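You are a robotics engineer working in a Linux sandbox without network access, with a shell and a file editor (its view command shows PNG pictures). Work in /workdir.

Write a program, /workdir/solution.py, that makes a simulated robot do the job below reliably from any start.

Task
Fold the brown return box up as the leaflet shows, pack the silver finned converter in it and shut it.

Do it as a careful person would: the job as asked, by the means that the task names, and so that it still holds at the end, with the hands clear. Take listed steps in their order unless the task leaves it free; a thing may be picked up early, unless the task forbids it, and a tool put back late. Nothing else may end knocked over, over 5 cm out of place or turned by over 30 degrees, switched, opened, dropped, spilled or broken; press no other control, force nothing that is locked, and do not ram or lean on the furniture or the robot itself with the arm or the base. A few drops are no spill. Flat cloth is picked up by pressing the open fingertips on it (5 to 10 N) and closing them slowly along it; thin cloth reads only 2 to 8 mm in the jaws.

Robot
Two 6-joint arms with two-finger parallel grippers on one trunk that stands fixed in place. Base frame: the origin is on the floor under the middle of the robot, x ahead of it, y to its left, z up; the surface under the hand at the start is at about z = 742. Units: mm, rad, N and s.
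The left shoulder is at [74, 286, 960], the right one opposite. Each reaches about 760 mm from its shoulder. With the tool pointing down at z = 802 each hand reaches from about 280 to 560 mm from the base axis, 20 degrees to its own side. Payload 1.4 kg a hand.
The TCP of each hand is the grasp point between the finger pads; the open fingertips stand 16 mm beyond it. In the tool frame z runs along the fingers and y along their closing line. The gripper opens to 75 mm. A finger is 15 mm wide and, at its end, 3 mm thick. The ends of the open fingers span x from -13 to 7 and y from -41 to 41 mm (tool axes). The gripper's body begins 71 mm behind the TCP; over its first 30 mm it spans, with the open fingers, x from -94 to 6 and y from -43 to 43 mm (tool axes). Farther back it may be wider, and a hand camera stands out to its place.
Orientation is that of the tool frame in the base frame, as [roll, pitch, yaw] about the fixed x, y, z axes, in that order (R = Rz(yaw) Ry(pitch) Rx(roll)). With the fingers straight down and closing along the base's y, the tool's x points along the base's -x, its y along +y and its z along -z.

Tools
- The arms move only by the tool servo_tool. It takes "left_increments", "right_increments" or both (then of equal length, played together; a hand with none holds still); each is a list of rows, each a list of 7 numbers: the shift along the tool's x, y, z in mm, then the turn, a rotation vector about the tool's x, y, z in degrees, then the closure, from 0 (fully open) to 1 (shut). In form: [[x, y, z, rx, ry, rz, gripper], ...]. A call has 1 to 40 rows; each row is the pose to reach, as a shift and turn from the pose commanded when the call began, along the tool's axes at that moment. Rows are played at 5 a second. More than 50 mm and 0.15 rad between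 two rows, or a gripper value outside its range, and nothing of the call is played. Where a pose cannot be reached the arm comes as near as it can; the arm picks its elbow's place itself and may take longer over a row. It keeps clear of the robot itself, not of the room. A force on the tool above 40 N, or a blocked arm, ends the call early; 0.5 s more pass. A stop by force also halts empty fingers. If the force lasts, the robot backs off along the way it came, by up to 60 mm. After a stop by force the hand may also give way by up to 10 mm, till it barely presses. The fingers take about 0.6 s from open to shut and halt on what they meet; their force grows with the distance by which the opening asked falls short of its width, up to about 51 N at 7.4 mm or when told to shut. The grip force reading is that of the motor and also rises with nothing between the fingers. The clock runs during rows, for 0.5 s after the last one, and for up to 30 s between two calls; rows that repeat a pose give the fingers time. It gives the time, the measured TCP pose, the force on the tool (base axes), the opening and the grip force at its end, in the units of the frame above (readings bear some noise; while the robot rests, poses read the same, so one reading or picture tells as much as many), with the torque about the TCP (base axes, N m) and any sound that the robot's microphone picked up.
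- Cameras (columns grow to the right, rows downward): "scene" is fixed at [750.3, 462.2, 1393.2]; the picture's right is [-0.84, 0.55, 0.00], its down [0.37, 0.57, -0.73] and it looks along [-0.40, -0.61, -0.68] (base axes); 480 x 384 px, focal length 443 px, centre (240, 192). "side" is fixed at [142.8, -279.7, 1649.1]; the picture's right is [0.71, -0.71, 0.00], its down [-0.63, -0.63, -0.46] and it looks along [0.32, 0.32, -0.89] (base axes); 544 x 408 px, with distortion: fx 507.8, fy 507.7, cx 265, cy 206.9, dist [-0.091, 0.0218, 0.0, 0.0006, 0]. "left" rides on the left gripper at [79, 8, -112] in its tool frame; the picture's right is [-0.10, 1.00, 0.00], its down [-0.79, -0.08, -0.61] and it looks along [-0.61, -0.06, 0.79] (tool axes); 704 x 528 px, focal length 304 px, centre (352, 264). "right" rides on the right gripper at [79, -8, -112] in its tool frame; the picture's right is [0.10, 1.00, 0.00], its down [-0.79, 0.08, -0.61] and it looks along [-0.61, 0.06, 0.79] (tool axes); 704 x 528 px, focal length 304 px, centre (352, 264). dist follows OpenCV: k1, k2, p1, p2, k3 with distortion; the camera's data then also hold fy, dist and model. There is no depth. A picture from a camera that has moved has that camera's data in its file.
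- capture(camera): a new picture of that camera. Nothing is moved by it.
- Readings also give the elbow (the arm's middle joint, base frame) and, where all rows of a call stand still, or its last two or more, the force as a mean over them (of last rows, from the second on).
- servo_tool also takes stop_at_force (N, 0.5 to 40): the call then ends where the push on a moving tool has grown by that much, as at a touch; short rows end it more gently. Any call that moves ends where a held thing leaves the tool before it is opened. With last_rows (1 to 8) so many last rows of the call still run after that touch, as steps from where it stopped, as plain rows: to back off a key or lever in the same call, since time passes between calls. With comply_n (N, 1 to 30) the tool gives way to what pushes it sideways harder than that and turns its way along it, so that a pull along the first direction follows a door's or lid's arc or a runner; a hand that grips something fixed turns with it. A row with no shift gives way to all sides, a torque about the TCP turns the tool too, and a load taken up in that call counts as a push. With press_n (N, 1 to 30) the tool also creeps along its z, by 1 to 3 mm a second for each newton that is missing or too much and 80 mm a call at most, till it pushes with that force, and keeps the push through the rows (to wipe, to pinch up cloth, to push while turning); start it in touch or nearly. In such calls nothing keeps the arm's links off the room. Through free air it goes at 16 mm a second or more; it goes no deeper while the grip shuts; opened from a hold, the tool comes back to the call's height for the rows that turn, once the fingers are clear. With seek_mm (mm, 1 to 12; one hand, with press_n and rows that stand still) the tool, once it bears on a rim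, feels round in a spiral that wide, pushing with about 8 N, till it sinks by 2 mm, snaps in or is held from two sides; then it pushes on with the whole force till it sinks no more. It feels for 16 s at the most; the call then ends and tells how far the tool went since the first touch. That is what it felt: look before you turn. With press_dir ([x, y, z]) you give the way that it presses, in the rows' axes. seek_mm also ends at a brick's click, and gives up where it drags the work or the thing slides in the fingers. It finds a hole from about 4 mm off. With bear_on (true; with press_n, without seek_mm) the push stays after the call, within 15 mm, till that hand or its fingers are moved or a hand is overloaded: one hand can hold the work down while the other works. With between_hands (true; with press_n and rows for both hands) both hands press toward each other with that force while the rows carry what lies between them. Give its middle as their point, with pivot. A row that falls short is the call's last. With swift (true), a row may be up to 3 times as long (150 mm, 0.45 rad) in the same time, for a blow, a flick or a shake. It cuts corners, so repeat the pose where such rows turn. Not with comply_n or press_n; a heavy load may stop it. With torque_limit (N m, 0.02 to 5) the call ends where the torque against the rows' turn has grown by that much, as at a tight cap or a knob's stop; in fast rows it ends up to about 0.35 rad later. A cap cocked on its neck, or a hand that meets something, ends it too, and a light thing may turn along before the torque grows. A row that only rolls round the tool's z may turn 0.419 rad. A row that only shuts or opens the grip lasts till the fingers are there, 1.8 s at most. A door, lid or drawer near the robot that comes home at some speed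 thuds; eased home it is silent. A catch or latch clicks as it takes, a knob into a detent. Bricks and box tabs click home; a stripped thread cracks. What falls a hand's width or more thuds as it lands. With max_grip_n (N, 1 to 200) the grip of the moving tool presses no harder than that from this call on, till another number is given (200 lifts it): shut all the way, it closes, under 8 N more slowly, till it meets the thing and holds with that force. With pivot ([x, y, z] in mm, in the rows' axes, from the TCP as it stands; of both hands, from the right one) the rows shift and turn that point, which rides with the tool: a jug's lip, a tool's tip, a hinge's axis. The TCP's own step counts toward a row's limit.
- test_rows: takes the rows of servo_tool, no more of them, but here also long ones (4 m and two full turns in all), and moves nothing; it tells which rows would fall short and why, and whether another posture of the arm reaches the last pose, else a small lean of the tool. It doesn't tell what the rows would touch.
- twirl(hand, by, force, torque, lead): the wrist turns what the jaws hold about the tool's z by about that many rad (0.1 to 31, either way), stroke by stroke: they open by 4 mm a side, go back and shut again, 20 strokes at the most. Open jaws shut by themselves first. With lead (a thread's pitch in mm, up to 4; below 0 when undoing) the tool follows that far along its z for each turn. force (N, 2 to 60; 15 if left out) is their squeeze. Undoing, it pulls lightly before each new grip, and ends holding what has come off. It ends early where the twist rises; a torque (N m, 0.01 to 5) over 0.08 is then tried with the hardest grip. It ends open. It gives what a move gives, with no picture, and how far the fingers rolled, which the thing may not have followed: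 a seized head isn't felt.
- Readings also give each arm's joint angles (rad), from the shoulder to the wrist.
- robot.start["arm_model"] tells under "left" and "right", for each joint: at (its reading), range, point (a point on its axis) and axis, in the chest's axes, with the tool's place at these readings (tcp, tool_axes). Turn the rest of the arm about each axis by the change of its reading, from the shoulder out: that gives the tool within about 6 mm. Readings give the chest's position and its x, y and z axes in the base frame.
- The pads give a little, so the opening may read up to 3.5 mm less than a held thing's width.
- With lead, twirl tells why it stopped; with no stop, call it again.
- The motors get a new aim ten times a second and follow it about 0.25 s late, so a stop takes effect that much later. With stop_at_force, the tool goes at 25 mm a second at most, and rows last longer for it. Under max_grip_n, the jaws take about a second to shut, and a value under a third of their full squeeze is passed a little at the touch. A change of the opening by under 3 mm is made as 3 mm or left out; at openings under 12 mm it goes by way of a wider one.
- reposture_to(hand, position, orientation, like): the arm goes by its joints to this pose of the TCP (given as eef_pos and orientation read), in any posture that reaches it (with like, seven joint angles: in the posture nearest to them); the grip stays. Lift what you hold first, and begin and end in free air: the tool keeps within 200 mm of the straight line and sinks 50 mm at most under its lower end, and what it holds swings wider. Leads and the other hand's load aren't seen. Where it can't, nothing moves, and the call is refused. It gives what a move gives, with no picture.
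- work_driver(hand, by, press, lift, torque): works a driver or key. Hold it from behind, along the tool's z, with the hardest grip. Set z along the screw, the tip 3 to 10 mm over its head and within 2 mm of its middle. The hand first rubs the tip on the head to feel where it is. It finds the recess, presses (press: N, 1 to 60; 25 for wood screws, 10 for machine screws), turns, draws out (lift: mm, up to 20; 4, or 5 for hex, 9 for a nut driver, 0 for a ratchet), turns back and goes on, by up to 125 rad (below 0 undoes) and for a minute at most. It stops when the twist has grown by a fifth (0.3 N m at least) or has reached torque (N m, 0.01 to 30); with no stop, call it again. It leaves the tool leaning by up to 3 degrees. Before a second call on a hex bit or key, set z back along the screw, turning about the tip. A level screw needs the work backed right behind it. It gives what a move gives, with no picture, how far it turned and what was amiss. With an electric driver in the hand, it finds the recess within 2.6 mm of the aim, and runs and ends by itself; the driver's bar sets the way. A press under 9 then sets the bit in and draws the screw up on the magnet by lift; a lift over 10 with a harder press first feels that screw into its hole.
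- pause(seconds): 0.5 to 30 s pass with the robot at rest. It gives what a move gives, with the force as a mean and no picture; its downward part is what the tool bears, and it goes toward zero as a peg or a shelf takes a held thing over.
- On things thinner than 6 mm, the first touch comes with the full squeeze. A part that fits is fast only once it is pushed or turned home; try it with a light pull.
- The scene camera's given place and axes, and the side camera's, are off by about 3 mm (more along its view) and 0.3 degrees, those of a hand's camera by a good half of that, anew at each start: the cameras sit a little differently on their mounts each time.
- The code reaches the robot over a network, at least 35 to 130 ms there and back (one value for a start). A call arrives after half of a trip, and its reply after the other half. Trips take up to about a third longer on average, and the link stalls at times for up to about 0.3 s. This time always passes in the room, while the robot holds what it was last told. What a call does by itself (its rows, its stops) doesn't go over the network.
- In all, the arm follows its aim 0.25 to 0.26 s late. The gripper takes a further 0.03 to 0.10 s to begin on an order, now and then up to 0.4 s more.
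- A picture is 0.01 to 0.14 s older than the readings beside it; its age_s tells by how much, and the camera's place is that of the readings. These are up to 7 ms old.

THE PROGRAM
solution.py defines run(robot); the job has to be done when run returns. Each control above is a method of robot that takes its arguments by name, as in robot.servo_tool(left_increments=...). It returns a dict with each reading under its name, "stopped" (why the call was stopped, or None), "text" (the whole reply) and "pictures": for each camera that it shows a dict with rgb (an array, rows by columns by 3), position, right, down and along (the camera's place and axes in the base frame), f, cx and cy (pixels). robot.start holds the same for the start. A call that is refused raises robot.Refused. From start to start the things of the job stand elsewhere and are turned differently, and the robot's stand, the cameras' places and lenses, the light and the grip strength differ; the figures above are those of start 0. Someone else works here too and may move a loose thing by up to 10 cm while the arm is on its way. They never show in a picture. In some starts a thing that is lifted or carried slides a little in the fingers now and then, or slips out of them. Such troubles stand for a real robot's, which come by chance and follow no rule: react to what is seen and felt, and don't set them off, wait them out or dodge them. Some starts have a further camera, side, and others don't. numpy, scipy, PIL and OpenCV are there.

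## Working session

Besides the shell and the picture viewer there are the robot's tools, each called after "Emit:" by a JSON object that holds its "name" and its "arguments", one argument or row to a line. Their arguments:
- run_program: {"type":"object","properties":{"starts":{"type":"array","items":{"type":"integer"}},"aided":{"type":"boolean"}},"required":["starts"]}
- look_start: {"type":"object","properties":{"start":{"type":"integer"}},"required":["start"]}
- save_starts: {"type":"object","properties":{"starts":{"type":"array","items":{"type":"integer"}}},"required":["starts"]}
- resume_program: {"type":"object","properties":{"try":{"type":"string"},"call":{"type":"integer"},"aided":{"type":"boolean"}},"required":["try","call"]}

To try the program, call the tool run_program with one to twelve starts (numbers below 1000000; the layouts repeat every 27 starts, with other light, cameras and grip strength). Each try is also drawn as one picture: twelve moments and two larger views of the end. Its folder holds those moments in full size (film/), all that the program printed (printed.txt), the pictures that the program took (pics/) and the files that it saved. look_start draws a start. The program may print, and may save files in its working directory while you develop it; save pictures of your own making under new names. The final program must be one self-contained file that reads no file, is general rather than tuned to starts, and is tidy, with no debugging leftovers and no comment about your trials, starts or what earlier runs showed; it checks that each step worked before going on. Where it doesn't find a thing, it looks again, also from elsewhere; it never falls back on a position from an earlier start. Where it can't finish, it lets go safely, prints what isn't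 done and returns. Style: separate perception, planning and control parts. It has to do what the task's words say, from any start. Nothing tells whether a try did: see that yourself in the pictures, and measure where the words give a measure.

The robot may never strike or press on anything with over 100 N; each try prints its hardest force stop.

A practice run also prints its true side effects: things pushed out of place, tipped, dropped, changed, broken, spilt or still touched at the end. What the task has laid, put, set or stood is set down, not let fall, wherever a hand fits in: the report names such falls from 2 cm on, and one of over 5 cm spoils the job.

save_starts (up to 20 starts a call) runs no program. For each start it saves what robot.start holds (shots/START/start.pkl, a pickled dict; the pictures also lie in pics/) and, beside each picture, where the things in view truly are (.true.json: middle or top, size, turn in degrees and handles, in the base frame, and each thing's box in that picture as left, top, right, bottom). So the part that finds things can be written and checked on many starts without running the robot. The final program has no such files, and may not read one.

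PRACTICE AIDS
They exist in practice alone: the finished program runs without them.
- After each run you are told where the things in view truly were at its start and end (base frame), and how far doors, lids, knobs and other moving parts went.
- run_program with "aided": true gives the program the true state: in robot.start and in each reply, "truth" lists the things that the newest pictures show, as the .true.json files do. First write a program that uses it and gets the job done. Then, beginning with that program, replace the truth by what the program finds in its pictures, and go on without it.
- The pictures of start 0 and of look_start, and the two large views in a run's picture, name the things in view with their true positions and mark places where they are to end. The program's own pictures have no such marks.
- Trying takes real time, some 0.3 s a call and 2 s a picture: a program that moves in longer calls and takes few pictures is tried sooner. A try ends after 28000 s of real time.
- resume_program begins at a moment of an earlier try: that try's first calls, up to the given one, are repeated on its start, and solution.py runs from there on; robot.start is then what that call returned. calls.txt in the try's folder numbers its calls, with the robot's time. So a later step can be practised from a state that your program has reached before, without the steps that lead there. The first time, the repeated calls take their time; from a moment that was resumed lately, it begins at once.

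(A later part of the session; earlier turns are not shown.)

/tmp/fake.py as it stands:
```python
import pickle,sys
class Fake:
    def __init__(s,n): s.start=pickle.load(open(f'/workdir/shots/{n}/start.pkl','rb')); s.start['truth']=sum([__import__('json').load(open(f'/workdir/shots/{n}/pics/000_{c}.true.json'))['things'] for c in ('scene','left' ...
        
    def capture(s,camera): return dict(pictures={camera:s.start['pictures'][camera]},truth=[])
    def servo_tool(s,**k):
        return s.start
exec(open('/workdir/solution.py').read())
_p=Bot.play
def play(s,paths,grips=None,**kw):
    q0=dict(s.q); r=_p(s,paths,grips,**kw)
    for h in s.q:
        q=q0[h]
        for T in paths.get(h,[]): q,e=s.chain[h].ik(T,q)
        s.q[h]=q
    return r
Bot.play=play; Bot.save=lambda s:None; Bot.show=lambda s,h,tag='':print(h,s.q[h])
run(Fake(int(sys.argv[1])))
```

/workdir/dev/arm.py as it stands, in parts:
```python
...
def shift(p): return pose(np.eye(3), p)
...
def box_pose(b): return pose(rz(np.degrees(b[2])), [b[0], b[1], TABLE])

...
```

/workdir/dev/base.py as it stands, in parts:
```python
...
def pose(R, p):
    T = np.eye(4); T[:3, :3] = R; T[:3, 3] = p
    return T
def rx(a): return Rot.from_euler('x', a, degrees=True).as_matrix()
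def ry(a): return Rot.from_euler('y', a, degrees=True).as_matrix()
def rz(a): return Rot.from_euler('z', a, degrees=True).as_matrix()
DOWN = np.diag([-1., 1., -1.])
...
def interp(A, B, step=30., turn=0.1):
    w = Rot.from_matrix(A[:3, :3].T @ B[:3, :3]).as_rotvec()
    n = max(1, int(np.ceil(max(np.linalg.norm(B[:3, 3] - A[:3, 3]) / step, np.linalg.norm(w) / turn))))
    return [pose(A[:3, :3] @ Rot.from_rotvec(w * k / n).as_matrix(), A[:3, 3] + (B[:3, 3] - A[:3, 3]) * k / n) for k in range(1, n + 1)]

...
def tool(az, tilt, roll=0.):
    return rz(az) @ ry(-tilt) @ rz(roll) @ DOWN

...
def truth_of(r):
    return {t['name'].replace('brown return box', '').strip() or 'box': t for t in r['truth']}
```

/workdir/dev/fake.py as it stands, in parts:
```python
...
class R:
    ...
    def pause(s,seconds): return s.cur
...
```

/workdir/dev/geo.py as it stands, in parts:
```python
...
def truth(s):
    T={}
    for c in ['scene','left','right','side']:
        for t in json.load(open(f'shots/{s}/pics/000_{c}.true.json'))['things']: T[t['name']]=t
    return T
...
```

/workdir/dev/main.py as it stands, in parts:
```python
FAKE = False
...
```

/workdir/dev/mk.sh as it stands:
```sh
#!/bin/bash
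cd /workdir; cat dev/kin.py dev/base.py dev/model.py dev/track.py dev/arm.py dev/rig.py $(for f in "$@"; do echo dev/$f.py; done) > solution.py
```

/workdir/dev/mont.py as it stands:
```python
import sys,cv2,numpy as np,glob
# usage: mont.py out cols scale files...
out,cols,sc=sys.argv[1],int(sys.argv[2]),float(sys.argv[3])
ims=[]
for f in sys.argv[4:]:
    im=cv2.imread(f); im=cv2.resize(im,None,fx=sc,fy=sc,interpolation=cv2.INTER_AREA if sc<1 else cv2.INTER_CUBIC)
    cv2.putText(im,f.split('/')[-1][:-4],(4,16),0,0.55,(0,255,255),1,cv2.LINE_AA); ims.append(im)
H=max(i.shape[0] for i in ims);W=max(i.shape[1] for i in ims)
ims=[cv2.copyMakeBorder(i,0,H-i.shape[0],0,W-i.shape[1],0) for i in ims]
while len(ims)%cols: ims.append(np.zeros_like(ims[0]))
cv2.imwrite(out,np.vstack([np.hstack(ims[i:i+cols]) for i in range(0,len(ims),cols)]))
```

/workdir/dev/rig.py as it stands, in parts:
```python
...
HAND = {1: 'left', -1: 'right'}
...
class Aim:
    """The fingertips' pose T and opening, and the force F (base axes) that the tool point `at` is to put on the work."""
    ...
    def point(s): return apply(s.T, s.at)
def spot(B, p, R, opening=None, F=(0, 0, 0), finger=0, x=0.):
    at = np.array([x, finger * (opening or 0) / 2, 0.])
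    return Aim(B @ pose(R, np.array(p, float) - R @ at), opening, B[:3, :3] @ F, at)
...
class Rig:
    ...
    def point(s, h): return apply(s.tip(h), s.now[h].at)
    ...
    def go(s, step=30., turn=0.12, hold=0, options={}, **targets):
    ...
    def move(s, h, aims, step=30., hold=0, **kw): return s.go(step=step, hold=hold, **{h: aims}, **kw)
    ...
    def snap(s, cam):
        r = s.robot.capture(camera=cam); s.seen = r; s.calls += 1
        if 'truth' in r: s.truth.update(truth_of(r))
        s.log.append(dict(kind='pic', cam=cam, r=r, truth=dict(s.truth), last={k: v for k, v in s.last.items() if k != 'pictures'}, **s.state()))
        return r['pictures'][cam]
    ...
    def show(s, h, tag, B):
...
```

```bash
cd /workdir; cat > dev/e6.py <<'EOF'
START, FROM = 1, None
def cs(a): return np.cos(np.radians(a)), np.sin(np.radians(a))
def park(g, s, z=130):
    return spot(g.B, (0, s * 150, z), tool(-s * 70, 20, 0))
def rise(g, h, dz, opening=None):
    a = g.now[h]
    return Aim(shift([0, 0, dz]) @ a.T, opening)
def angle(g, name, default):
    return g.truth[name]['now'] if name in g.truth and not FAKE else default
def hold(g, s, u, v, force, az=82, tilt=36, opening=45):
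    h = HAND[s]; R = tool(-s * az, tilt, 0); at = lambda z, f=0: spot(g.B, (u, v, z), R, opening, (0, 0, -f), x=7)
    g.move(h, [at(70), at(14)], hold=1)
    g.move(h, [at(3), at(3, force / 2), at(3, force)], 5, 1); g.show(h, 'hold', g.B)
def unhold(g, s):
    h = HAND[s]; a = g.now[h]
    g.move(h, [Aim(a.T, None, a.F / 2, a.at), Aim(a.T, None, a.F * 0, a.at), rise(g, h, 70), park(g, s)])
def side(g, s, top=140):
    h = HAND[s]; B = g.B
    def at(v, z, fv=0, fz=0, tilt=4): return spot(B, (0, s * v, z), tool(-s * 90, tilt, s * 90), 30, (0, s * fv, fz), s)
    g.move(h, [at(130, 70), at(129, 14)], hold=1)
    g.move(h, at(127, 1, 0, -3), 5, 1)
    g.move(h, [at(120, 0, -2, -3), at(119, 0, -6, -3), at(118, 0, -10, -4), at(117, 0, -14, -4)], 3, 1); g.show(h, 'push', B)
    def arc(a, N=14):
        c, n = cs(a); ft = min(0.25 * a, 4.5)
        return at(81.5 + 36 * c, 38 * n, -N * c - ft * n, -N * n + ft * c + 1.5)
    g.move(h, [arc(a, 12) for a in range(0, 37, 3)], 5, 1); g.show(h, 'lift', B)
    g.move(h, [arc(36, 6), at(118, 20), at(130, 16), at(128, 3, tilt=30), at(124, 1, 0, -2, 30)], 6, 1); g.show(h, 'off', B)
    def sweep(a, f=3):
        c, n = cs(a); r = 30; t = 30
        if a < 60: return at(81.5 + 38 * c + 1.5 * n - 8 * cs(t)[1], max(38 * n - 8 * cs(t)[0], 1), -f * n, f * c, t)
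        return at(81.5 + r * c + 1.5 * n, 1.5 + r * n - 1.5 * c, -f * n, f * c, t)
    g.move(h, [sweep(k) for k in range(10, top, 12)] + [sweep(top)], 10, 2); g.show(h, 'top', B)
    g.move(h, [sweep(top - 20, 0), sweep(top - 40, 0), at(92, 42, tilt=30), at(100, 70, tilt=30)], 12); g.show(h, 'off', B)
    g.pause(5); g.show(h, 'wait', B)
def ear(g, s, e, tops, pinch):
    h = HAND[s]; B = g.B; name = HAND[s] + ' side'
    R = tool(-s * 90, 0, s * 90)
    def at(a, r=32, z=20, f=1.2, opening=60, lift=0):
        th = angle(g, name, 68); th = th + (90 - th) * min(max(a, 0) / 90, 1) * 0.7
        c, n = cs(a); ct, st = cs(th); du, dn = r * c + (1.5 + 7 * n) * n, r * n - 4.5 * c
        v = 81.5 + (z - 1.5) * ct / st - dn / st + (max(0, -a) * 0)
        return spot(B, (e * (45.7 + du), s * v, z + lift), R, opening, (-e * f * n, -s * f * c, 0), -s)
    first = True
    for top in tops:
        g.move(h, [at(-25, lift=50, f=0), at(-25, f=0)], hold=1); g.show(h, 'down', B)
        path = [at(a) for a in range(-10, top + 1, 10)]
        g.move(h, path, 8, 2); g.show(h, 'ear %d' % top, B)
        if pinch:
            shut = lambda o, z=20: spot(B, (e * 26, s * 80, z), R, o)
            g.move(h, [shut(40), shut(20), shut(0)], 8, 4, options=dict(max_grip_n=15)); g.show(h, 'pinch %.1f' % g.last[h + '_opening'], B)
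            g.pause(2); g.show(h, 'held', B)
            g.move(h, [shut(40), shut(40, 75)], 12)
        else:
            g.move(h, [at(top - 20, f=0), at(top - 30, f=0, lift=50)], 12)
        g.show(h, 'off', B); g.pause(5); g.show(h, 'wait', B)
def left_side(g):
    g.go(left=park(g, 1), right=park(g, -1)); g.snap('scene'); g.snap('side')
    hold(g, -1, 0, -40, 22); side(g, 1)
def ears(g):
    ear(g, 1, -1, [130], False); ear(g, 1, 1, [130], True); g.move('left', park(g, 1)); g.snap('left')
STAGES = [left_side, ears]
EOF
dev/mk.sh cal e6 main; python3 dev/fake.py 1 | grep -E '!!|==|Error'
```

```text
== left_side call 13 t=25
== ears call 25 t=46
```

Emit:
{"name": "run_program", "arguments": {
  "starts": [1],
  "aided": true
}}

```text
start 1: the program ran to its end; ended at 70 s after 25 calls; force stops 0; side effects: pk box is still touched; picture: runs/017_start1/film.png
truly, at the start (base frame, mm): brown return box middle [386.0, 92.0, 741.0], turned -77.0 degrees; silver finned converter middle [328.0, -132.0, 752.0], turned 17.0 degrees; brown return box inside top [387.0, 93.0, 743.0], turned -77.0 degrees; brown return box left side middle [364.0, 191.0, 741.0], turned to 0.0 degrees (shut 90.0, open 0.0); brown return box left front ear middle [296.0, 175.0, 741.0], turned to -0.0 degrees (shut 90.0, open 0.0); brown return box right front ear middle [340.0, -21.0, 741.0], turned to -0.0 degrees (shut 90.0, open 0.0); brown return box left back ear middle [430.0, 205.0, 741.0], turned to 0.0 degrees (shut 90.0, open 0.0); brown return box front wall middle [319.0, 77.0, 741.0], turned to -0.0 degrees (shut 90.0, open 0.0); brown return box wall top middle [297.0, 73.0, 741.0], turned to -0.0 degrees (shut 90.0, open 0.0); brown return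 box back wall middle [452.0, 107.0, 741.0], turned to 0.0 degrees (shut 90.0, open 0.0); brown return box inner wall middle [276.0, 68.0, 741.0], turned to 0.0 degrees (shut 90.0, open 0.0); brown return box right side middle [408.0, -6.0, 741.0], turned to 0.0 degrees (shut 90.0, open 0.0); brown return box left lid wing middle [497.0, 209.0, 741.0], turned to 0.0 degrees (shut 90.0, open 0.0); brown return box lid middle [514.0, 121.0, 741.0], turned to 0.0 degrees (shut 90.0, open 0.0); burnt fan middle [279.0, -280.0, 754.0], turned -96.0 degrees; tray middle [410.0, -260.0, 754.0], turned -90.0 degrees
truly, at the end (base frame, mm): brown return box middle [387.0, 90.0, 741.0], turned -78.0 degrees; silver finned converter middle [328.0, -132.0, 752.0], turned 17.0 degrees; brown return box inside top [389.0, 91.0, 743.0], turned -78.0 degrees; brown return box right side middle [409.0, -8.0, 742.0], turned to 0.2 degrees (shut 90.0, open 0.0); brown return box front wall middle [320.0, 76.0, 742.0], turned to -0.0 degrees (shut 90.0, open 0.0); brown return box back wall middle [454.0, 105.0, 742.0], turned to 0.3 degrees (shut 90.0, open 0.0); brown return box right front ear middle [341.0, -22.0, 742.0], turned to 0.0 degrees (shut 90.0, open 0.0); brown return box right back ear middle [474.0, 7.0, 742.0], turned to 0.3 degrees (shut 90.0, open 0.0); brown return box wall top middle [299.0, 71.0, 742.0], turned to -0.1 degrees (shut 90.0, open 0.0); brown return box inner wall middle [277.0, 66.0, 742.0], turned to 0.6 degrees (shut 90.0, open 0.0); brown return box left back ear middle [413.0, 171.0, 769.0], turned to 99.6 degrees (shut 90.0, open 0.0); brown return box left side middle [368.0, 180.0, 758.0], turned to 58.1 degrees (shut 90.0, open 0.0);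 brown return box lid middle [515.0, 118.0, 742.0], turned to -0.0 degrees (shut 90.0, open 0.0); brown return box right lid wing middle [537.0, 31.0, 742.0], turned to -0.0 degrees (shut 90.0, open 0.0); brown return box left front ear middle [300.0, 165.0, 757.0], turned to -0.8 degrees (shut 90.0, open 0.0); brown return box left lid wing middle [498.0, 207.0, 742.0], turned to -0.0 degrees (shut 90.0, open 0.0)
truly, parts that move: brown return box left side turns from 90 (shut) to 0 (open) degrees: 0 at the start, 0 to 122.4 on the way, 58.1 at the end; brown return box left front ear turns from 90 (shut) to 0 (open) degrees: -0 at the start, -0.8 to 12.2 on the way, -0.8 at the end; brown return box right front ear turns from 90 (shut) to 0 (open) degrees: -0 at the start, -0 to -0 on the way, 0 at the end; brown return box left back ear turns from 90 (shut) to 0 (open) degrees: 0 at the start, 0 to 172 on the way, 99.6 at the end; brown return box front wall turns from 90 (shut) to 0 (open) degrees: -0 at the start, -0.1 to -0 on the way, -0 at the end; brown return box wall top turns from 90 (shut) to 0 (open) degrees: -0 at the start, -0.1 to -0 on the way, -0.1 at the end; brown return box back wall turns from 90 (shut) to 0 (open) degrees: 0 at the start, 0 to 0.3 on the way, 0.3 at the end; brown return box inner wall turns from 90 (shut) to 0 (open) degrees: 0 at the start, 0 to 0.7 on the way, 0.6 at the end
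hold r -3.0 -42.1 4.0 F 0.3 0.8 -22.9 || 386 92 13 0
push l 0.9 115.3 -0.3 F 0.1 -13.1 -2.5 || 386 91 12 0
lift l 1.5 109.1 20.1 F -0.1 -11.6 0.5 |ls=33| 387 90 12 0
off l 1.1 128.5 0.7 F -0.2 -1.3 -2.6 |ls=11| 
top l -1.0 66.2 21.7 F -0.1 -3.9 -4.0 |ls=122| 
off l -2.3 101.1 66.2 F 0.2 0.7 2.1 |ls=62| 
wait l -1.6 101.5 66.5 F 0.1 0.4 1.5 || 
== left_side call 13 t=32
down l -73.2 108.9 24.8 F -0.4 -0.5 -3.7 || 
ear 130 l -70.3 79.5 24.2 F 4.7 -1.7 -2.2 |ls=100 lfe=12| 
off l -48.3 53.1 67.1 F -0.1 -0.2 1.3 |ls=62 lfe=-1| 
wait l -48.0 52.8 67.2 F -0.1 -0.2 1.4 || 
down l 79.1 111.8 23.5 F -0.3 -0.5 -2.1 || 
ear 130 l 25.5 61.6 16.7 F -0.4 0.4 0.5 |lbe=144| 
pinch 5.9 l 26.4 77.3 17.5 F 0.0 0.7 1.8 |ls=89 lbe=172| 
held l 26.4 77.3 17.5 F 0.0 0.7 1.8 || 
off l 22.6 80.6 70.1 F 0.5 0.4 2.6 |ls=58 lbe=100| 
wait l 23.2 80.7 70.2 F 0.4 0.3 2.4 || 
== ears call 25 t=70
```

```bash
cd /workdir
python3 - <<'EOF'
s=open('dev/e6.py').read()
s=s.replace("START, FROM = 1, None","START, FROM = 1, ('017_start1', 'left_side')")
s=s.replace("STAGES = [left_side, ears]",'''def memory(g):
    s = 1; h = 'left'; B = g.B
    def at(v, z, fv=0, fz=0, tilt=4): return spot(B, (0, s * v, z), tool(-s * 90, tilt, s * 90), 30, (0, s * fv, fz), s)
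    def back(a, f=2):
        c, n = cs(a); r = 30
        return spot(B, (0, 81.5 + r * c - 4 * n, 1.5 + r * n + 2 * c), tool(-90, 0, 90), 30, (0, f * n, -f * c), -1)
    def sweep(a, f=3):
        c, n = cs(a); r = 30; t = 30
        if a < 60: return at(81.5 + 38 * c + 1.5 * n - 8 * cs(t)[1], max(38 * n - 8 * cs(t)[0], 1), -f * n, f * c, t)
        return at(81.5 + r * c + 1.5 * n, 1.5 + r * n - 1.5 * c, -f * n, f * c, t)
    def unfold(lo):
        g.move(h, [Aim(shift([0, 0, 40]) @ back(100, 0).T, 30), back(100, 0)], hold=1)
        g.move(h, [back(a) for a in range(90, lo - 1, -10)], 10, 2); g.show(h, 'back', B)
        g.move(h, [back(lo + 20, 0), back(100, 0), Aim(shift([0, 0, 40]) @ back(100, 0).T, 30)], 12); g.show(h, ' off', B)
    def fold(top):
        g.move(h, [at(140, 60, tilt=30), at(135, 4, tilt=30)], 20, 1)
        g.move(h, [sweep(k) for k in range(10, top, 12)] + [sweep(top)], 10, 2); g.show(h, 'top', B)
        g.move(h, [sweep(top - 15, 0), at(92, 42, tilt=30), at(100, 70, tilt=30)], 12); g.show(h, ' off', B)
    unfold(40); unfold(10); fold(75); fold(105); fold(150); unfold(10); fold(105)
STAGES = [left_side, memory]''')
open('dev/e7.py','w').write(s)
EOF
dev/mk.sh cal e7 main; python3 dev/fake.py 1 | grep -E '!!|==|Error'
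```

```text
== left_side call 13 t=25
== memory call 34 t=72
```

Emit:
{"name": "resume_program", "arguments": {
  "try": "017_start1",
  "call": 13,
  "aided": true
}}

```text
start 1: the program ran to its end; ended at 80 s after 21 calls; force stops 0; side effects: pk box is still touched; picture: runs/018_start1/film.png
truly, at the start (base frame, mm): brown return box middle [386.0, 92.0, 741.0], turned -77.0 degrees; silver finned converter middle [328.0, -132.0, 752.0], turned 17.0 degrees; brown return box inside top [387.0, 93.0, 743.0], turned -77.0 degrees; brown return box left side middle [364.0, 191.0, 741.0], turned to 0.0 degrees (shut 90.0, open 0.0); brown return box left front ear middle [296.0, 175.0, 741.0], turned to -0.0 degrees (shut 90.0, open 0.0); brown return box right front ear middle [340.0, -21.0, 741.0], turned to -0.0 degrees (shut 90.0, open 0.0); brown return box left back ear middle [430.0, 205.0, 741.0], turned to 0.0 degrees (shut 90.0, open 0.0); brown return box front wall middle [319.0, 77.0, 741.0], turned to -0.0 degrees (shut 90.0, open 0.0); brown return box wall top middle [297.0, 73.0, 741.0], turned to -0.0 degrees (shut 90.0, open 0.0); brown return box back wall middle [452.0, 107.0, 741.0], turned to 0.0 degrees (shut 90.0, open 0.0); brown return box inner wall middle [276.0, 68.0, 741.0], turned to 0.0 degrees (shut 90.0, open 0.0); brown return box right side middle [408.0, -6.0, 741.0], turned to 0.0 degrees (shut 90.0, open 0.0); brown return box left lid wing middle [497.0, 209.0, 741.0], turned to 0.0 degrees (shut 90.0, open 0.0); brown return box lid middle [514.0, 121.0, 741.0], turned to 0.0 degrees (shut 90.0, open 0.0); burnt fan middle [279.0, -280.0, 754.0], turned -96.0 degrees; tray middle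 [410.0, -260.0, 754.0], turned -90.0 degrees
truly, at the end (base frame, mm): brown return box middle [387.0, 90.0, 741.0], turned -78.0 degrees; silver finned converter middle [328.0, -132.0, 752.0], turned 17.0 degrees; brown return box inside top [389.0, 91.0, 743.0], turned -78.0 degrees; brown return box right side middle [409.0, -8.0, 742.0], turned to 0.2 degrees (shut 90.0, open 0.0); brown return box left side middle [367.0, 181.0, 757.0], turned to 53.2 degrees (shut 90.0, open 0.0); brown return box front wall middle [320.0, 76.0, 742.0], turned to 0.0 degrees (shut 90.0, open 0.0); brown return box back wall middle [454.0, 105.0, 741.0], turned to 0.1 degrees (shut 90.0, open 0.0); brown return box right front ear middle [341.0, -22.0, 742.0], turned to 0.0 degrees (shut 90.0, open 0.0); brown return box right back ear middle [474.0, 7.0, 742.0], turned to 0.1 degrees (shut 90.0, open 0.0); brown return box left front ear middle [300.0, 167.0, 756.0], turned to -1.0 degrees (shut 90.0, open 0.0); brown return box wall top middle [299.0, 71.0, 742.0], turned to -0.0 degrees (shut 90.0, open 0.0); brown return box left back ear middle [433.0, 196.0, 756.0], turned to -0.9 degrees (shut 90.0, open 0.0); brown return box inner wall middle [277.0, 66.0, 742.0], turned to -0.0 degrees (shut 90.0, open 0.0); brown return box lid middle [515.0, 119.0, 742.0], turned to -0.0 degrees (shut 90.0, open 0.0); brown return box right lid wing middle [537.0, 31.0, 742.0], turned to -0.0 degrees (shut 90.0, open 0.0); brown return box left lid wing middle [498.0, 207.0, 742.0], turned to -0.0 degrees (shut 90.0, open 0.0)
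truly, parts that move: brown return box left side turns from 90 (shut) to 0 (open) degrees: 0 at the start, 0 to 135.2 on the way, 53.2 at the end; brown return box left front ear turns from 90 (shut) to 0 (open) degrees: -0 at the start, -1.8 to -0 on the way, -1 at the end; brown return box right front ear turns from 90 (shut) to 0 (open) degrees: -0 at the start, -0 to -0 on the way, 0 at the end; brown return box left back ear turns from 90 (shut) to 0 (open) degrees: 0 at the start, -1.9 to 0.1 on the way, -0.9 at the end; brown return box front wall turns from 90 (shut) to 0 (open) degrees: -0 at the start, -0 to -0 on the way, 0 at the end; brown return box wall top turns from 90 (shut) to 0 (open) degrees: -0 at the start, -0 to -0 on the way, -0 at the end; brown return box back wall turns from 90 (shut) to 0 (open) degrees: 0 at the start, 0 to 0.2 on the way, 0.1 at the end; brown return box inner wall turns from 90 (shut) to 0 (open) degrees: 0 at the start, 0 to 0 on the way, -0 at the end
back l -3.3 105.6 18.4 F 0.2 0.7 0.0 |ls=32| 387 90 12 0
 off l -1.1 90.4 68.0 F 0.2 -0.1 1.2 |ls=48| 
back l -2.9 111.8 8.6 F 0.2 -0.0 -2.1 |ls=11| 
 off l -0.4 88.9 68.7 F 0.1 0.0 0.8 |ls=34| 
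top l -0.7 85.5 30.6 F 0.3 -1.5 -0.2 |ls=79| 
 off l -2.4 102.0 65.5 F 0.1 0.8 2.8 |ls=48| 
top l -0.2 73.8 32.8 F -0.0 -2.5 -1.1 |ls=100| 
 off l -3.7 99.7 67.7 F 0.4 0.9 2.2 |ls=48| 
top l -0.0 58.1 23.0 F -0.0 -3.2 -5.8 |ls=135 lfe=-2 lbe=-2| 
 off l -2.2 100.9 67.5 F 0.2 0.5 1.5 |ls=70| 
back l -1.9 110.0 9.1 F 0.2 0.3 -2.5 |ls=12 lbe=-1| 
 off l -2.5 89.2 64.9 F 0.4 0.3 3.7 |ls=38| 
top l 1.7 73.1 32.1 F -0.2 -2.3 -0.6 |ls=102| 
 off l -2.5 100.5 67.8 F 0.3 0.4 1.5 |ls=53| 
== memory call 34 t=80
```

```bash
cd /workdir
cat > dev/e8.py <<'EOF'
START, FROM = 1, None
def cs(a): return np.cos(np.radians(a)), np.sin(np.radians(a))
def park(g, s, z=130):
    return spot(g.B, (0, s * 150, z), tool(-s * 70, 20, 0))
def rise(g, h, dz, opening=None):
    a = g.now[h]
    return Aim(shift([0, 0, dz]) @ a.T, opening)
def angle(g, name, default):
    return g.truth[name]['now'] if name in g.truth and not FAKE else default
def locate(g):
    if FAKE: return
    t = truth_of(g.last)
    pairs = [((0, 0), t['box']['centre'][:2])] if 'box' in t else []
    pairs += [(p, t[k]['pivot'][:2]) for k, p in (('left side', (0, 81.5)), ('right side', (0, -81.5)), ('front wall', (-49, 0)), ('back wall', (49, 0))) if k in t]
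    if len(pairs) < 3: print('not located'); return
    a, b = (np.array([complex(*p[i]) for p in pairs]) for i in (0, 1))
    w = np.angle(((b - b.mean()) * (a - a.mean()).conj()).sum()); c = b.mean() - a.mean() * np.exp(1j * w)
    g.B = box_pose([c.real, c.imag, w])
def hold(g, s, u, v, force, az=82, tilt=36, opening=45, high=70):
    h = HAND[s]; R = tool(-s * az, tilt, 0); at = lambda z, f=0: spot(g.B, (u, v, z), R, opening, (0, 0, -f), x=7)
    g.move(h, [at(high), at(14)], hold=1)
    g.move(h, [at(3), at(3, force / 2), at(3, force)], 5, 1); g.show(h, 'hold', g.B); locate(g)
def ease(g, h):
    a = g.now[h]; return [Aim(a.T, None, a.F / 2, a.at), Aim(a.T, None, a.F * 0, a.at)]
def unhold(g, s):
    h = HAND[s]; g.move(h, ease(g, h) + [rise(g, h, 70), park(g, s)])
class Stroke:
    """Aims for a finger pad that folds a flat panel up about the crease through `at`; `out` is the heading from crease to edge."""
    def __init__(s, g, h, at, out, width, effort, yaw, lean=0, opening=30):
        s.g, s.h, s.r, s.T, s.opening = g, h, width, effort, opening
        s.C = g.B @ pose(rz(out), [*at, 0]); s.R = rx(lean) @ rz(yaw - out) @ DOWN; s.finger = np.sign(s.R[0, 1])
        s.x = 0 if not lean else (7 if s.R[2, 0] < 0 else -5)
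    def aim(s, d, z, fd=0, fz=0, tilt=4): return spot(s.C, (d, 0, z), ry(tilt) @ s.R, s.opening, (fd, 0, fz), s.finger, s.x)
    def prise(s, top=36):
        g, h, r, at = s.g, s.h, s.r, s.aim; N = 4 * s.T
        g.move(h, [at(r + 10, 70), at(r + 9, 14)], hold=1)
        g.move(h, at(r + 7, 1, 0, -3), 5, 1)
        g.move(h, [at(r, 0, -2, -3), at(r - 1, 0, -0.4 * N, -3), at(r - 2, 0, -0.7 * N, -4), at(r - 3, 0, -N, -4)], 3, 1); g.show(h, 'push', g.B)
        def arc(a, N):
            c, n = cs(a); ft = min(a / 14, 1.3) * s.T
            return at((r - 2) * c, r * n, -N * c - ft * n, -N * n + ft * c + 1.5)
        g.move(h, [arc(a, 0.86 * N) for a in range(0, top + 1, 3)], 5, 1); g.show(h, 'lift', g.B)
        g.move(h, [arc(top, 0.4 * N), at(r - 2, r / 2), at(r + 10, r / 2 - 3)], 6)
    def along(s, a, tilt, load=1., depth=8):
        c, n = cs(a); T = s.T * load; N = T / np.tan(np.radians(np.clip(a + tilt, 16, 90)))
        ec, en = cs(max(a, 90 - tilt))
        return s.aim(s.r * c + 1.5 * n - depth * ec, max(1.5 + s.r * n - 1.5 * c - depth * en, 0.5), -N * c - T * n, -N * n + T * c, tilt)
    def sweep(s, top, tilt, start=12, end_tilt=None):
        g, h, r = s.g, s.h, s.r; t = lambda a: tilt if end_tilt is None else np.interp(a, [60, 130], [tilt, end_tilt])
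        g.move(h, [s.aim(r + 9, 3, tilt=tilt), s.aim(r + 4, 1, 0, -2, tilt)], 6, 1); g.show(h, 'seat', g.B)
        g.move(h, [s.along(start, tilt, 0.4)] + [s.along(a, t(a)) for a in (*range(start, 48, 4), *range(48, top, 10), top)], 10, 2); g.show(h, 'top', g.B)
    def leave(s, top, tilt):
        s.g.move(s.h, [s.along(top - 15, tilt, 0), s.along(min(top - 30, 100), tilt, 0), s.aim(10, s.r + 5, tilt=tilt), s.aim(18, 75, tilt=tilt)], 12); s.g.show(s.h, 'off', s.g.B)
def side(g, s):
    k = Stroke(g, HAND[s], (0, s * 81.5), s * 90, 38, 3.5, 0)
    k.prise(); k.sweep(148, 30); k.leave(140, 30)
def ear(g, s, e, gap=2):
    h = HAND[s]; B = g.B; th0 = angle(g, h + ' side', 68)
    def at(a, z=18, f=1.2, lift=0, r=40):
        th = np.interp(a, [-10, 15, 70, 130], [th0, th0 + 12, th0 + 8, th0]); c, n = cs(a); ct, st = cs(th)
        rr = np.interp(a, [0, 60, 135], [r, r - 4, 30]); touch = np.interp(a, [0, 50, 100], [32, 26, 22])
        du, dn = rr * c + 8 * n, rr * n - 6 * c
        v = 81.5 + touch * ct / st - dn / st
        R = tool(0, np.interp(a, [40, 110], [15 * (e < 0), 0]), 0)
        return spot(B, (e * (45.7 + du), s * v, z + lift), R, 60, (-e * f * n, -s * f * c, 0), -s)
    g.move(h, [at(-18, lift=55, f=0), at(-18, f=0)], hold=1); g.show(h, 'down', B)
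    g.move(h, [at(a) for a in range(-10, 51, 10)], 8); g.show(h, 'ear', B)
    g.move(h, [at(a) for a in range(60, 131, 10)], 8, 1); g.show(h, 'ear', B)
    shut = lambda o, z=18: spot(B, (e * 24, s * 80, z), DOWN, o)
    g.move(h, [shut(40), shut(20), shut(gap)], 8, 3); g.show(h, 'pinch %.1f' % g.last[h + '_opening'], B)
    g.move(h, [shut(35), shut(45, 75)], 12); g.show(h, 'off', B)
def drag(g):
    g.go(left=park(g, 1), right=park(g, -1)); g.snap('scene'); g.snap('side')
    at = lambda B, z, f=0: spot(B, (0, 0, z), tool(-60, 0, 0), 70, (0, 0, -f))
    g.move('left', [at(g.B, 70), at(g.B, 14)], hold=1); g.move('left', [at(g.B, 3), at(g.B, 3, 5), at(g.B, 3, 10)], 5, 1); g.show('left', 'press', g.B)
    B = box_pose([375, 100, 0]); g.move('left', at(B, 3, 10), 4, 2, turn=0.04); g.show('left', 'drag', B)
    g.move('left', ease(g, 'left') + [rise(g, 'left', 70), park(g, 1)]); locate(g)
    if FAKE: g.B = B
def left_side(g):
    hold(g, -1, 0, -42, 22); side(g, 1); g.move('left', park(g, 1)); unhold(g, -1)
def right_side(g):
    hold(g, 1, 0, 42, 22); side(g, -1)
def ears(g):
    ear(g, -1, -1); ear(g, -1, 1); g.move('right', park(g, -1)); unhold(g, 1)
    hold(g, -1, 0, -42, 15, opening=15); ear(g, 1, -1); ear(g, 1, 1); g.move('left', park(g, 1)); unhold(g, -1)
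STAGES = [drag, left_side, right_side, ears]
EOF
dev/mk.sh cal e8 main; python3 dev/fake.py 1 | grep -E '!!|==|Error'
```

```text
   !! call 4 {'hands': -1}
   !! call 5 {'hands': 11}
   !! call 6 {'hands': 9}
   !! call 7 {'hands': 4}
== drag call 7 t=12
== left_side call 19 t=42
== right_side call 29 t=66
   !! call 30 {'shelf': 8}
   !! call 31 {'shelf': 3}Traceback (most recent call last):
  File "/workdir/dev/fake.py", line 29, in <module>
    G['run'](R(int(sys.argv[1])))
    ~~~~~~~~^^^^^^^^^^^^^^^^^^^^^
  File "<string>", line 609, in run
  File "<string>", line 592, in ears
  File "<string>", line 575, in ear
  File "<string>", line 478, in move
  File "<string>", line 477, in go
  File "<string>", line 438, in play
  File "<string>", line 430, in plan
RuntimeError: unreachable right row 6 of 10 err 0.5 q [0.6  1.47 0.23 1.45 1.62 0.57] p [459.77  -9.2  758.  ]
```

```bash
cd /workdir; python3 - <<'EOF'
s=open('dev/e8.py').read()
s=s.replace("(0, s * 150, z), tool(-s * 70, 20, 0)","(0, s * 185, z), tool(-s * 70, 20, 0)")
s=s.replace("R = tool(0, np.interp(a, [40, 110], [15 * (e < 0), 0]), 0)","R = rx(-s * np.interp(a, [60, 130], [14, 4])) @ tool(0, np.interp(a, [40, 110], [8 * (e < 0), 0]), 0)")
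s=s.replace("v = 81.5 + touch * ct / st - dn / st","v = 81.5 + touch * ct / st - dn / st - (touch - z) * 0.2")
s=s.replace("R, 60, (-e * f * n","R, np.interp(a, [0, 60], [35, 55]), (-e * f * n")
s=s.replace("def at(a, z=18,","def at(a, z=19,")
open('dev/e8.py','w').write(s)
EOF
dev/mk.sh cal e8 main; python3 dev/fake.py 1 2>&1 | grep -E '!!|==|Error'
```

```text
== drag call 7 t=12
== left_side call 19 t=43
== right_side call 29 t=67
== ears call 55 t=125
```

Emit:
{"name": "run_program", "arguments": {
  "starts": [1],
  "aided": true
}}

```text
start 1: the program crashed; ended at 82 s after 34 calls; force stops 0; side effects: pk box is still touched; picture: runs/019_start1/film.png
truly, at the start (base frame, mm): brown return box middle [386.0, 92.0, 741.0], turned -77.0 degrees; silver finned converter middle [328.0, -132.0, 752.0], turned 17.0 degrees; brown return box inside top [387.0, 93.0, 743.0], turned -77.0 degrees; brown return box left side middle [364.0, 191.0, 741.0], turned to 0.0 degrees (shut 90.0, open 0.0); brown return box left front ear middle [296.0, 175.0, 741.0], turned to -0.0 degrees (shut 90.0, open 0.0); brown return box right front ear middle [340.0, -21.0, 741.0], turned to -0.0 degrees (shut 90.0, open 0.0); brown return box left back ear middle [430.0, 205.0, 741.0], turned to 0.0 degrees (shut 90.0, open 0.0); brown return box front wall middle [319.0, 77.0, 741.0], turned to -0.0 degrees (shut 90.0, open 0.0); brown return box wall top middle [297.0, 73.0, 741.0], turned to -0.0 degrees (shut 90.0, open 0.0); brown return box back wall middle [452.0, 107.0, 741.0], turned to 0.0 degrees (shut 90.0, open 0.0); brown return box inner wall middle [276.0, 68.0, 741.0], turned to 0.0 degrees (shut 90.0, open 0.0); brown return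 box right side middle [408.0, -6.0, 741.0], turned to 0.0 degrees (shut 90.0, open 0.0); brown return box left lid wing middle [497.0, 209.0, 741.0], turned to 0.0 degrees (shut 90.0, open 0.0); brown return box lid middle [514.0, 121.0, 741.0], turned to 0.0 degrees (shut 90.0, open 0.0); burnt fan middle [279.0, -280.0, 754.0], turned -96.0 degrees; tray middle [410.0, -260.0, 754.0], turned -90.0 degrees
truly, at the end (base frame, mm): brown return box middle [388.0, 93.0, 741.0], turned -77.0 degrees; silver finned converter middle [328.0, -132.0, 752.0], turned 17.0 degrees; brown return box inside top [389.0, 93.0, 743.0], turned -77.0 degrees; brown return box left side middle [368.0, 179.0, 759.0], turned to 69.7 degrees (shut 90.0, open 0.0); brown return box right front ear middle [360.0, 17.0, 768.0], turned to 93.9 degrees (shut 90.0, open 0.0); brown return box right side middle [407.0, 6.0, 759.0], turned to 66.0 degrees (shut 90.0, open 0.0); brown return box left front ear middle [300.0, 164.0, 759.0], turned to -1.3 degrees (shut 90.0, open 0.0); brown return box left back ear middle [433.0, 194.0, 759.0], turned to -1.3 degrees (shut 90.0, open 0.0); brown return box front wall middle [321.0, 78.0, 742.0], turned to -0.0 degrees (shut 90.0, open 0.0); brown return box back wall middle [454.0, 108.0, 741.0], turned to 0.2 degrees (shut 90.0, open 0.0); brown return box wall top middle [299.0, 73.0, 742.0], turned to 0.4 degrees (shut 90.0, open 0.0); brown return box right back ear middle [473.0, 21.0, 758.0], turned to -1.3 degrees (shut 90.0, open 0.0); brown return box inner wall middle [278.0, 68.0, 742.0], turned to -0.0 degrees (shut 90.0, open 0.0); brown return box left lid wing middle [497.0, 211.0, 742.0], turned to -0.0 degrees (shut 90.0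, open 0.0); brown return box lid middle [515.0, 122.0, 742.0], turned to -0.0 degrees (shut 90.0, open 0.0); brown return box right lid wing middle [538.0, 35.0, 742.0], turned to -0.0 degrees (shut 90.0, open 0.0)
truly, parts that move: brown return box left side turns from 90 (shut) to 0 (open) degrees: 0 at the start, 0 to 135 on the way, 69.7 at the end; brown return box left front ear turns from 90 (shut) to 0 (open) degrees: -0 at the start, -1.5 to -0 on the way, -1.3 at the end; brown return box right front ear turns from 90 (shut) to 0 (open) degrees: -0 at the start, -1.2 to 172.1 on the way, 93.9 at the end; brown return box left back ear turns from 90 (shut) to 0 (open) degrees: 0 at the start, -1.6 to 0.1 on the way, -1.3 at the end; brown return box front wall turns from 90 (shut) to 0 (open) degrees: -0 at the start, -0.1 to -0 on the way, -0 at the end; brown return box wall top turns from 90 (shut) to 0 (open) degrees: -0 at the start, -0 to 0.4 on the way, 0.4 at the end; brown return box back wall turns from 90 (shut) to 0 (open) degrees: 0 at the start, 0 to 0.2 on the way, 0.2 at the end; brown return box inner wall turns from 90 (shut) to 0 (open) degrees: 0 at the start, 0 to 0 on the way, -0 at the end
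.2 0.2 F -0.0 -13.3 -2.5 || 386 92 12 0
lift l 1.4 109.4 19.6 F -0.0 -11.7 0.2 |ls=32| 386 91 12 0
seat l 1.0 125.8 1.0 F -0.1 -0.8 -2.3 |ls=10| 
top l 0.1 58.4 22.4 F -0.1 -2.8 -4.8 |ls=135 lfe=-2 lbe=-2| 
off l -2.6 98.9 72.4 F 0.2 1.0 2.6 |ls=70| 
== left_side call 19 t=44
hold l -1.9 45.4 2.4 F 0.0 -0.9 -22.5 || 
push r 0.8 -115.2 1.2 F 0.1 13.5 -4.3 || 386 92 12 0
lift r 1.6 -110.8 19.9 F -0.3 12.0 -0.4 |rs=30| 386 93 12 0
seat r -2.1 -127.6 1.8 F 0.3 1.2 -2.6 |rs=9| 
top r -0.6 -59.3 22.8 F 0.4 3.1 -4.8 |rs=135 rfe=-1 rbe=-1| 
off r -0.9 -99.5 70.0 F 0.0 -0.4 1.3 |rs=70| 
== right_side call 29 t=70
down r -78.2 -108.9 21.9 F 0.3 0.7 -2.4 || 
ear r -80.8 -67.3 23.5 F 1.6 2.9 -3.1 |rs=95 rfe=28| 
ear r -58.2 -66.6 28.5 F 3.9 0.1 -3.7 |rs=92 rfe=88| 387 93 13 0
pinch 6.2 r -26.4 -80.4 22.7 F 0.5 0.0 -1.7 |rs=88 rfe=172| 
off r -24.1 -81.6 70.0 F 0.1 -0.0 1.3 |rs=66 rfe=94| 388 93 13 0
Traceback (most recent call last):
  File "solution.py", line 609, in run
    f(g); print('==', f.__name__, 'call', g.calls, 't=%.0f' % g.last['time_s'])
    ~^^^
  File "solution.py", line 592, in ears
    ear(g, -1, -1); ear(g, -1, 1); g.move('right', park(g, -1)); unhold(g, 1)
                    ~~~^^^^^^^^^^
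  File "solution.py", line 574, in ear
    g.move(h, [at(-18, lift=55, f=0), at(-18, f=0)], hold=1); g.show(h, 'down', B)
    ~~~~~~^^^^^^^^^^^^^^^^^^^^^^^^^^^^^^^^^^^^^^^^^^^^^^^^^^
  File "solution.py", line 478, in move
    def move(s, h, aims, step=30., hold=0, **kw): return s.go(step=step, hold=hold, **{h: aims}, **kw)
                                                         ~~~~^^^^^^^^^^^^^^^^^^^^^^^^^^^^^^^^^^^^^^^^^
  File "solution.py", line 477, in go
    return s.play(paths, **options)
           ~~~~~~^^^^^^^^^^^^^^^^^^
  File "solution.py", line 438, in play
    Q[h] = s.plan(h, path); Q[h] += Q[h][-1:] * (n - len(path))
           ~~~~~~^^^^^^^^^
  File "solution.py", line 430, in plan
    if e > 0.5: raise RuntimeError('unreachable %s row %d of %d err %.1f q %s p %s' % (h, k, len(path), e, q, a.T[:3, 3]))
                ^^^^^^^^^^^^^^^^^^^^^^^^^^^^^^^^^^^^^^^^^^^^^^^^^^^^^^^^^^^^^^^^^^^^^^^^^^^^^^^^^^^^^^^^^^^^^^^^^^^^^^^^^^
RuntimeError: unreachable right row 3 of 7 err 11.4 q [0.49 1.28 0.44 1.34 1.39 0.26] p [492.38 -19.29 809.77]
```

```bash
cd /workdir; head -5 runs/019_start1/printed.txt; python3 - <<'EOF'
import pickle,numpy as np
L=pickle.load(open('runs/019_start1/log.pkl','rb'))['log']
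for e in L[:8]:
    if e['kind']=='move': print(e['r']['time_s'],e['r']['left_eef_pos'],e['r']['left_force'],e['r']['left_ft_torque'])
EOF
python3 dev/mont.py v/a.png 4 0.8 runs/019_start1/film/*.png
```

```text
press l 1.1 -1.1 3.5 F 0.0 0.2 -10.1 || 386 92 13 0
drag l 11.4 -10.8 4.0 F -0.3 1.4 -9.6 || 386 92 12 0
== drag call 7 t=13
hold r -3.4 -43.7 2.5 F 0.2 0.4 -22.4 || 385 93 12 0
push l 1.3 115.2 0.2 F -0.0 -13.3 -2.5 || 386 92 12 0
3.2 [341.1, 279.9, 883.0] [1.1, -0.5, 0.2] [0.03, 0.0, 0.02]
5.9 [388.5, 95.5, 776.2] [0.2, 0.8, 0.8] [-0.05, 0.05, -0.03]
7.6 [387.4, 96.7, 759.4] [0.4, -0.6, 9.2] [0.0, -0.04, 0.01]
9.8 [385.7, 95.6, 759.3] [2.6, -1.0, 9.0] [-0.12, 0.25, 0.12]
12.8 [344.1, 280.8, 882.7] [4.6, -0.4, 1.1] [0.04, -0.08, 0.07]
15.1 [344.0, 281.2, 882.6] [1.6, -0.5, 0.1] [0.01, -0.01, -0.01]
```

View /workdir/v/a.png

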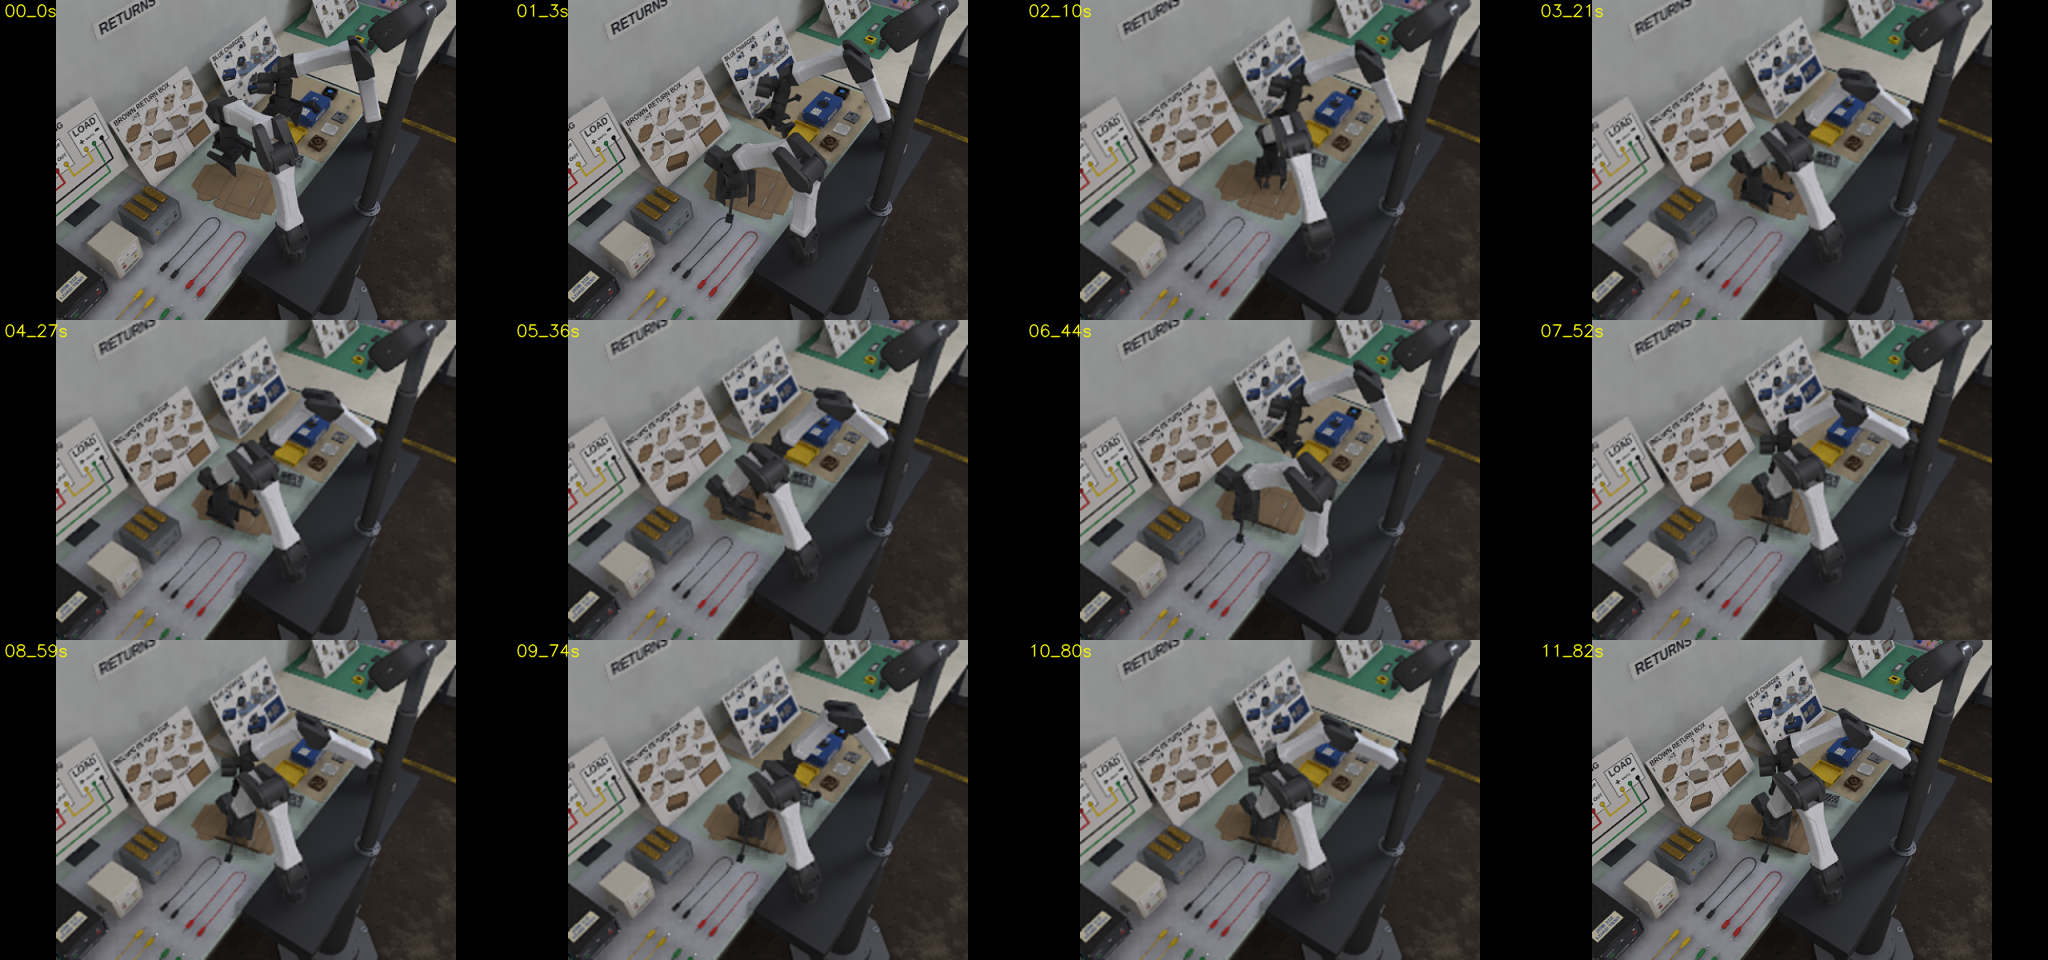

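```bash
cd /workdir; python3 - <<'EOF'
s=open('dev/e8.py').read()
a=s.index("def drag(g):"); b=s.index("def left_side(g):")
s=s[:a]+'''def drag(g):
    g.go(left=park(g, 1), right=park(g, -1)); g.snap('scene'); g.snap('side')
    at = lambda B, z, f=0, side=(0, 0): spot(B, (0, 0, z), tool(-60, 0, 0), 70, (*side, -f))
    g.move('left', [at(g.B, 70), at(g.B, 14)], hold=1); g.move('left', [at(g.B, 3), at(g.B, 3, 5), at(g.B, 3, 8)], 5, 1); g.show('left', 'press', g.B)
    B = box_pose([360, 92, 0])
    for f in (0, 2, 4, 6):
        g.move('left', at(B, 3, 8, (-f, 0)), 4, 2, turn=0.04); g.show('left', 'drag', B)
        if g.point('left')[0] < 364: break
    g.move('left', [at(B, 3, 4), at(B, 3, 0), rise(g, 'left', 70), park(g, 1)]); locate(g)
    if FAKE: g.B = B
'''+s[b:]
s=s.replace("rx(-s * np.interp(a, [60, 130], [14, 4]))","rx(-s * lean)")
s=s.replace("rr = np.interp(a, [0, 60, 135], [r, r - 4, 30]); touch = np.interp(a, [0, 50, 100], [32, 26, 22])","rr = np.interp(a, [0, 60, 135], [r, r - 2, 30]); lean = np.interp(a, [20, 70, 130], [32, 16, 4]); z = np.interp(a, [20, 70], [14, 19])")
s=s.replace("v = 81.5 + touch * ct / st - dn / st - (touch - z) * 0.2","v = 81.5 + z * ct / st - dn / st")
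s=s.replace("np.interp(a, [0, 60], [35, 55])","np.interp(a, [10, 70], [12, 55])")
s=s.replace("[th0, th0 + 12, th0 + 8, th0]","[th0, th0 + 8, th0 + 6, th0]").replace("f=1.2, lift=0, r=40","f=1.5, lift=0, r=39")
s=s.replace("return spot(B, (e * (45.7 + du), s * v, z + lift)","return spot(B, (e * (45.7 + du), s * (v + 0.5 * lift), z + lift)")
open('dev/e8.py','w').write(s)
EOF
dev/mk.sh cal e8 main; python3 dev/fake.py 1 2>&1 | grep -E '!!|==|Error'
```

```text
== drag call 7 t=12
== left_side call 19 t=43
== right_side call 29 t=68
   !! call 30 {'shelf': 4}
   !! call 31 {'shelf': 0}
   !! call 44 {'shelf': 4}
   !! call 45 {'shelf': 0}
== ears call 55 t=126
```

```bash
cd /workdir; python3 - <<'EOF'
s=open('dev/e8.py').read()
s=s.replace("tool(0, np.interp(a, [40, 110], [8 * (e < 0), 0]), 0)","tool(s * np.interp(a, [40, 120], [25 * (e < 0), 0]), 0, 0)")
open('dev/e8.py','w').write(s)
EOF
dev/mk.sh cal e8 main; python3 dev/fake.py 1 2>&1 | grep -E '!!|==|Error'
```

```text
== drag call 7 t=12
== left_side call 19 t=43
== right_side call 29 t=68
== ears call 55 t=127
```

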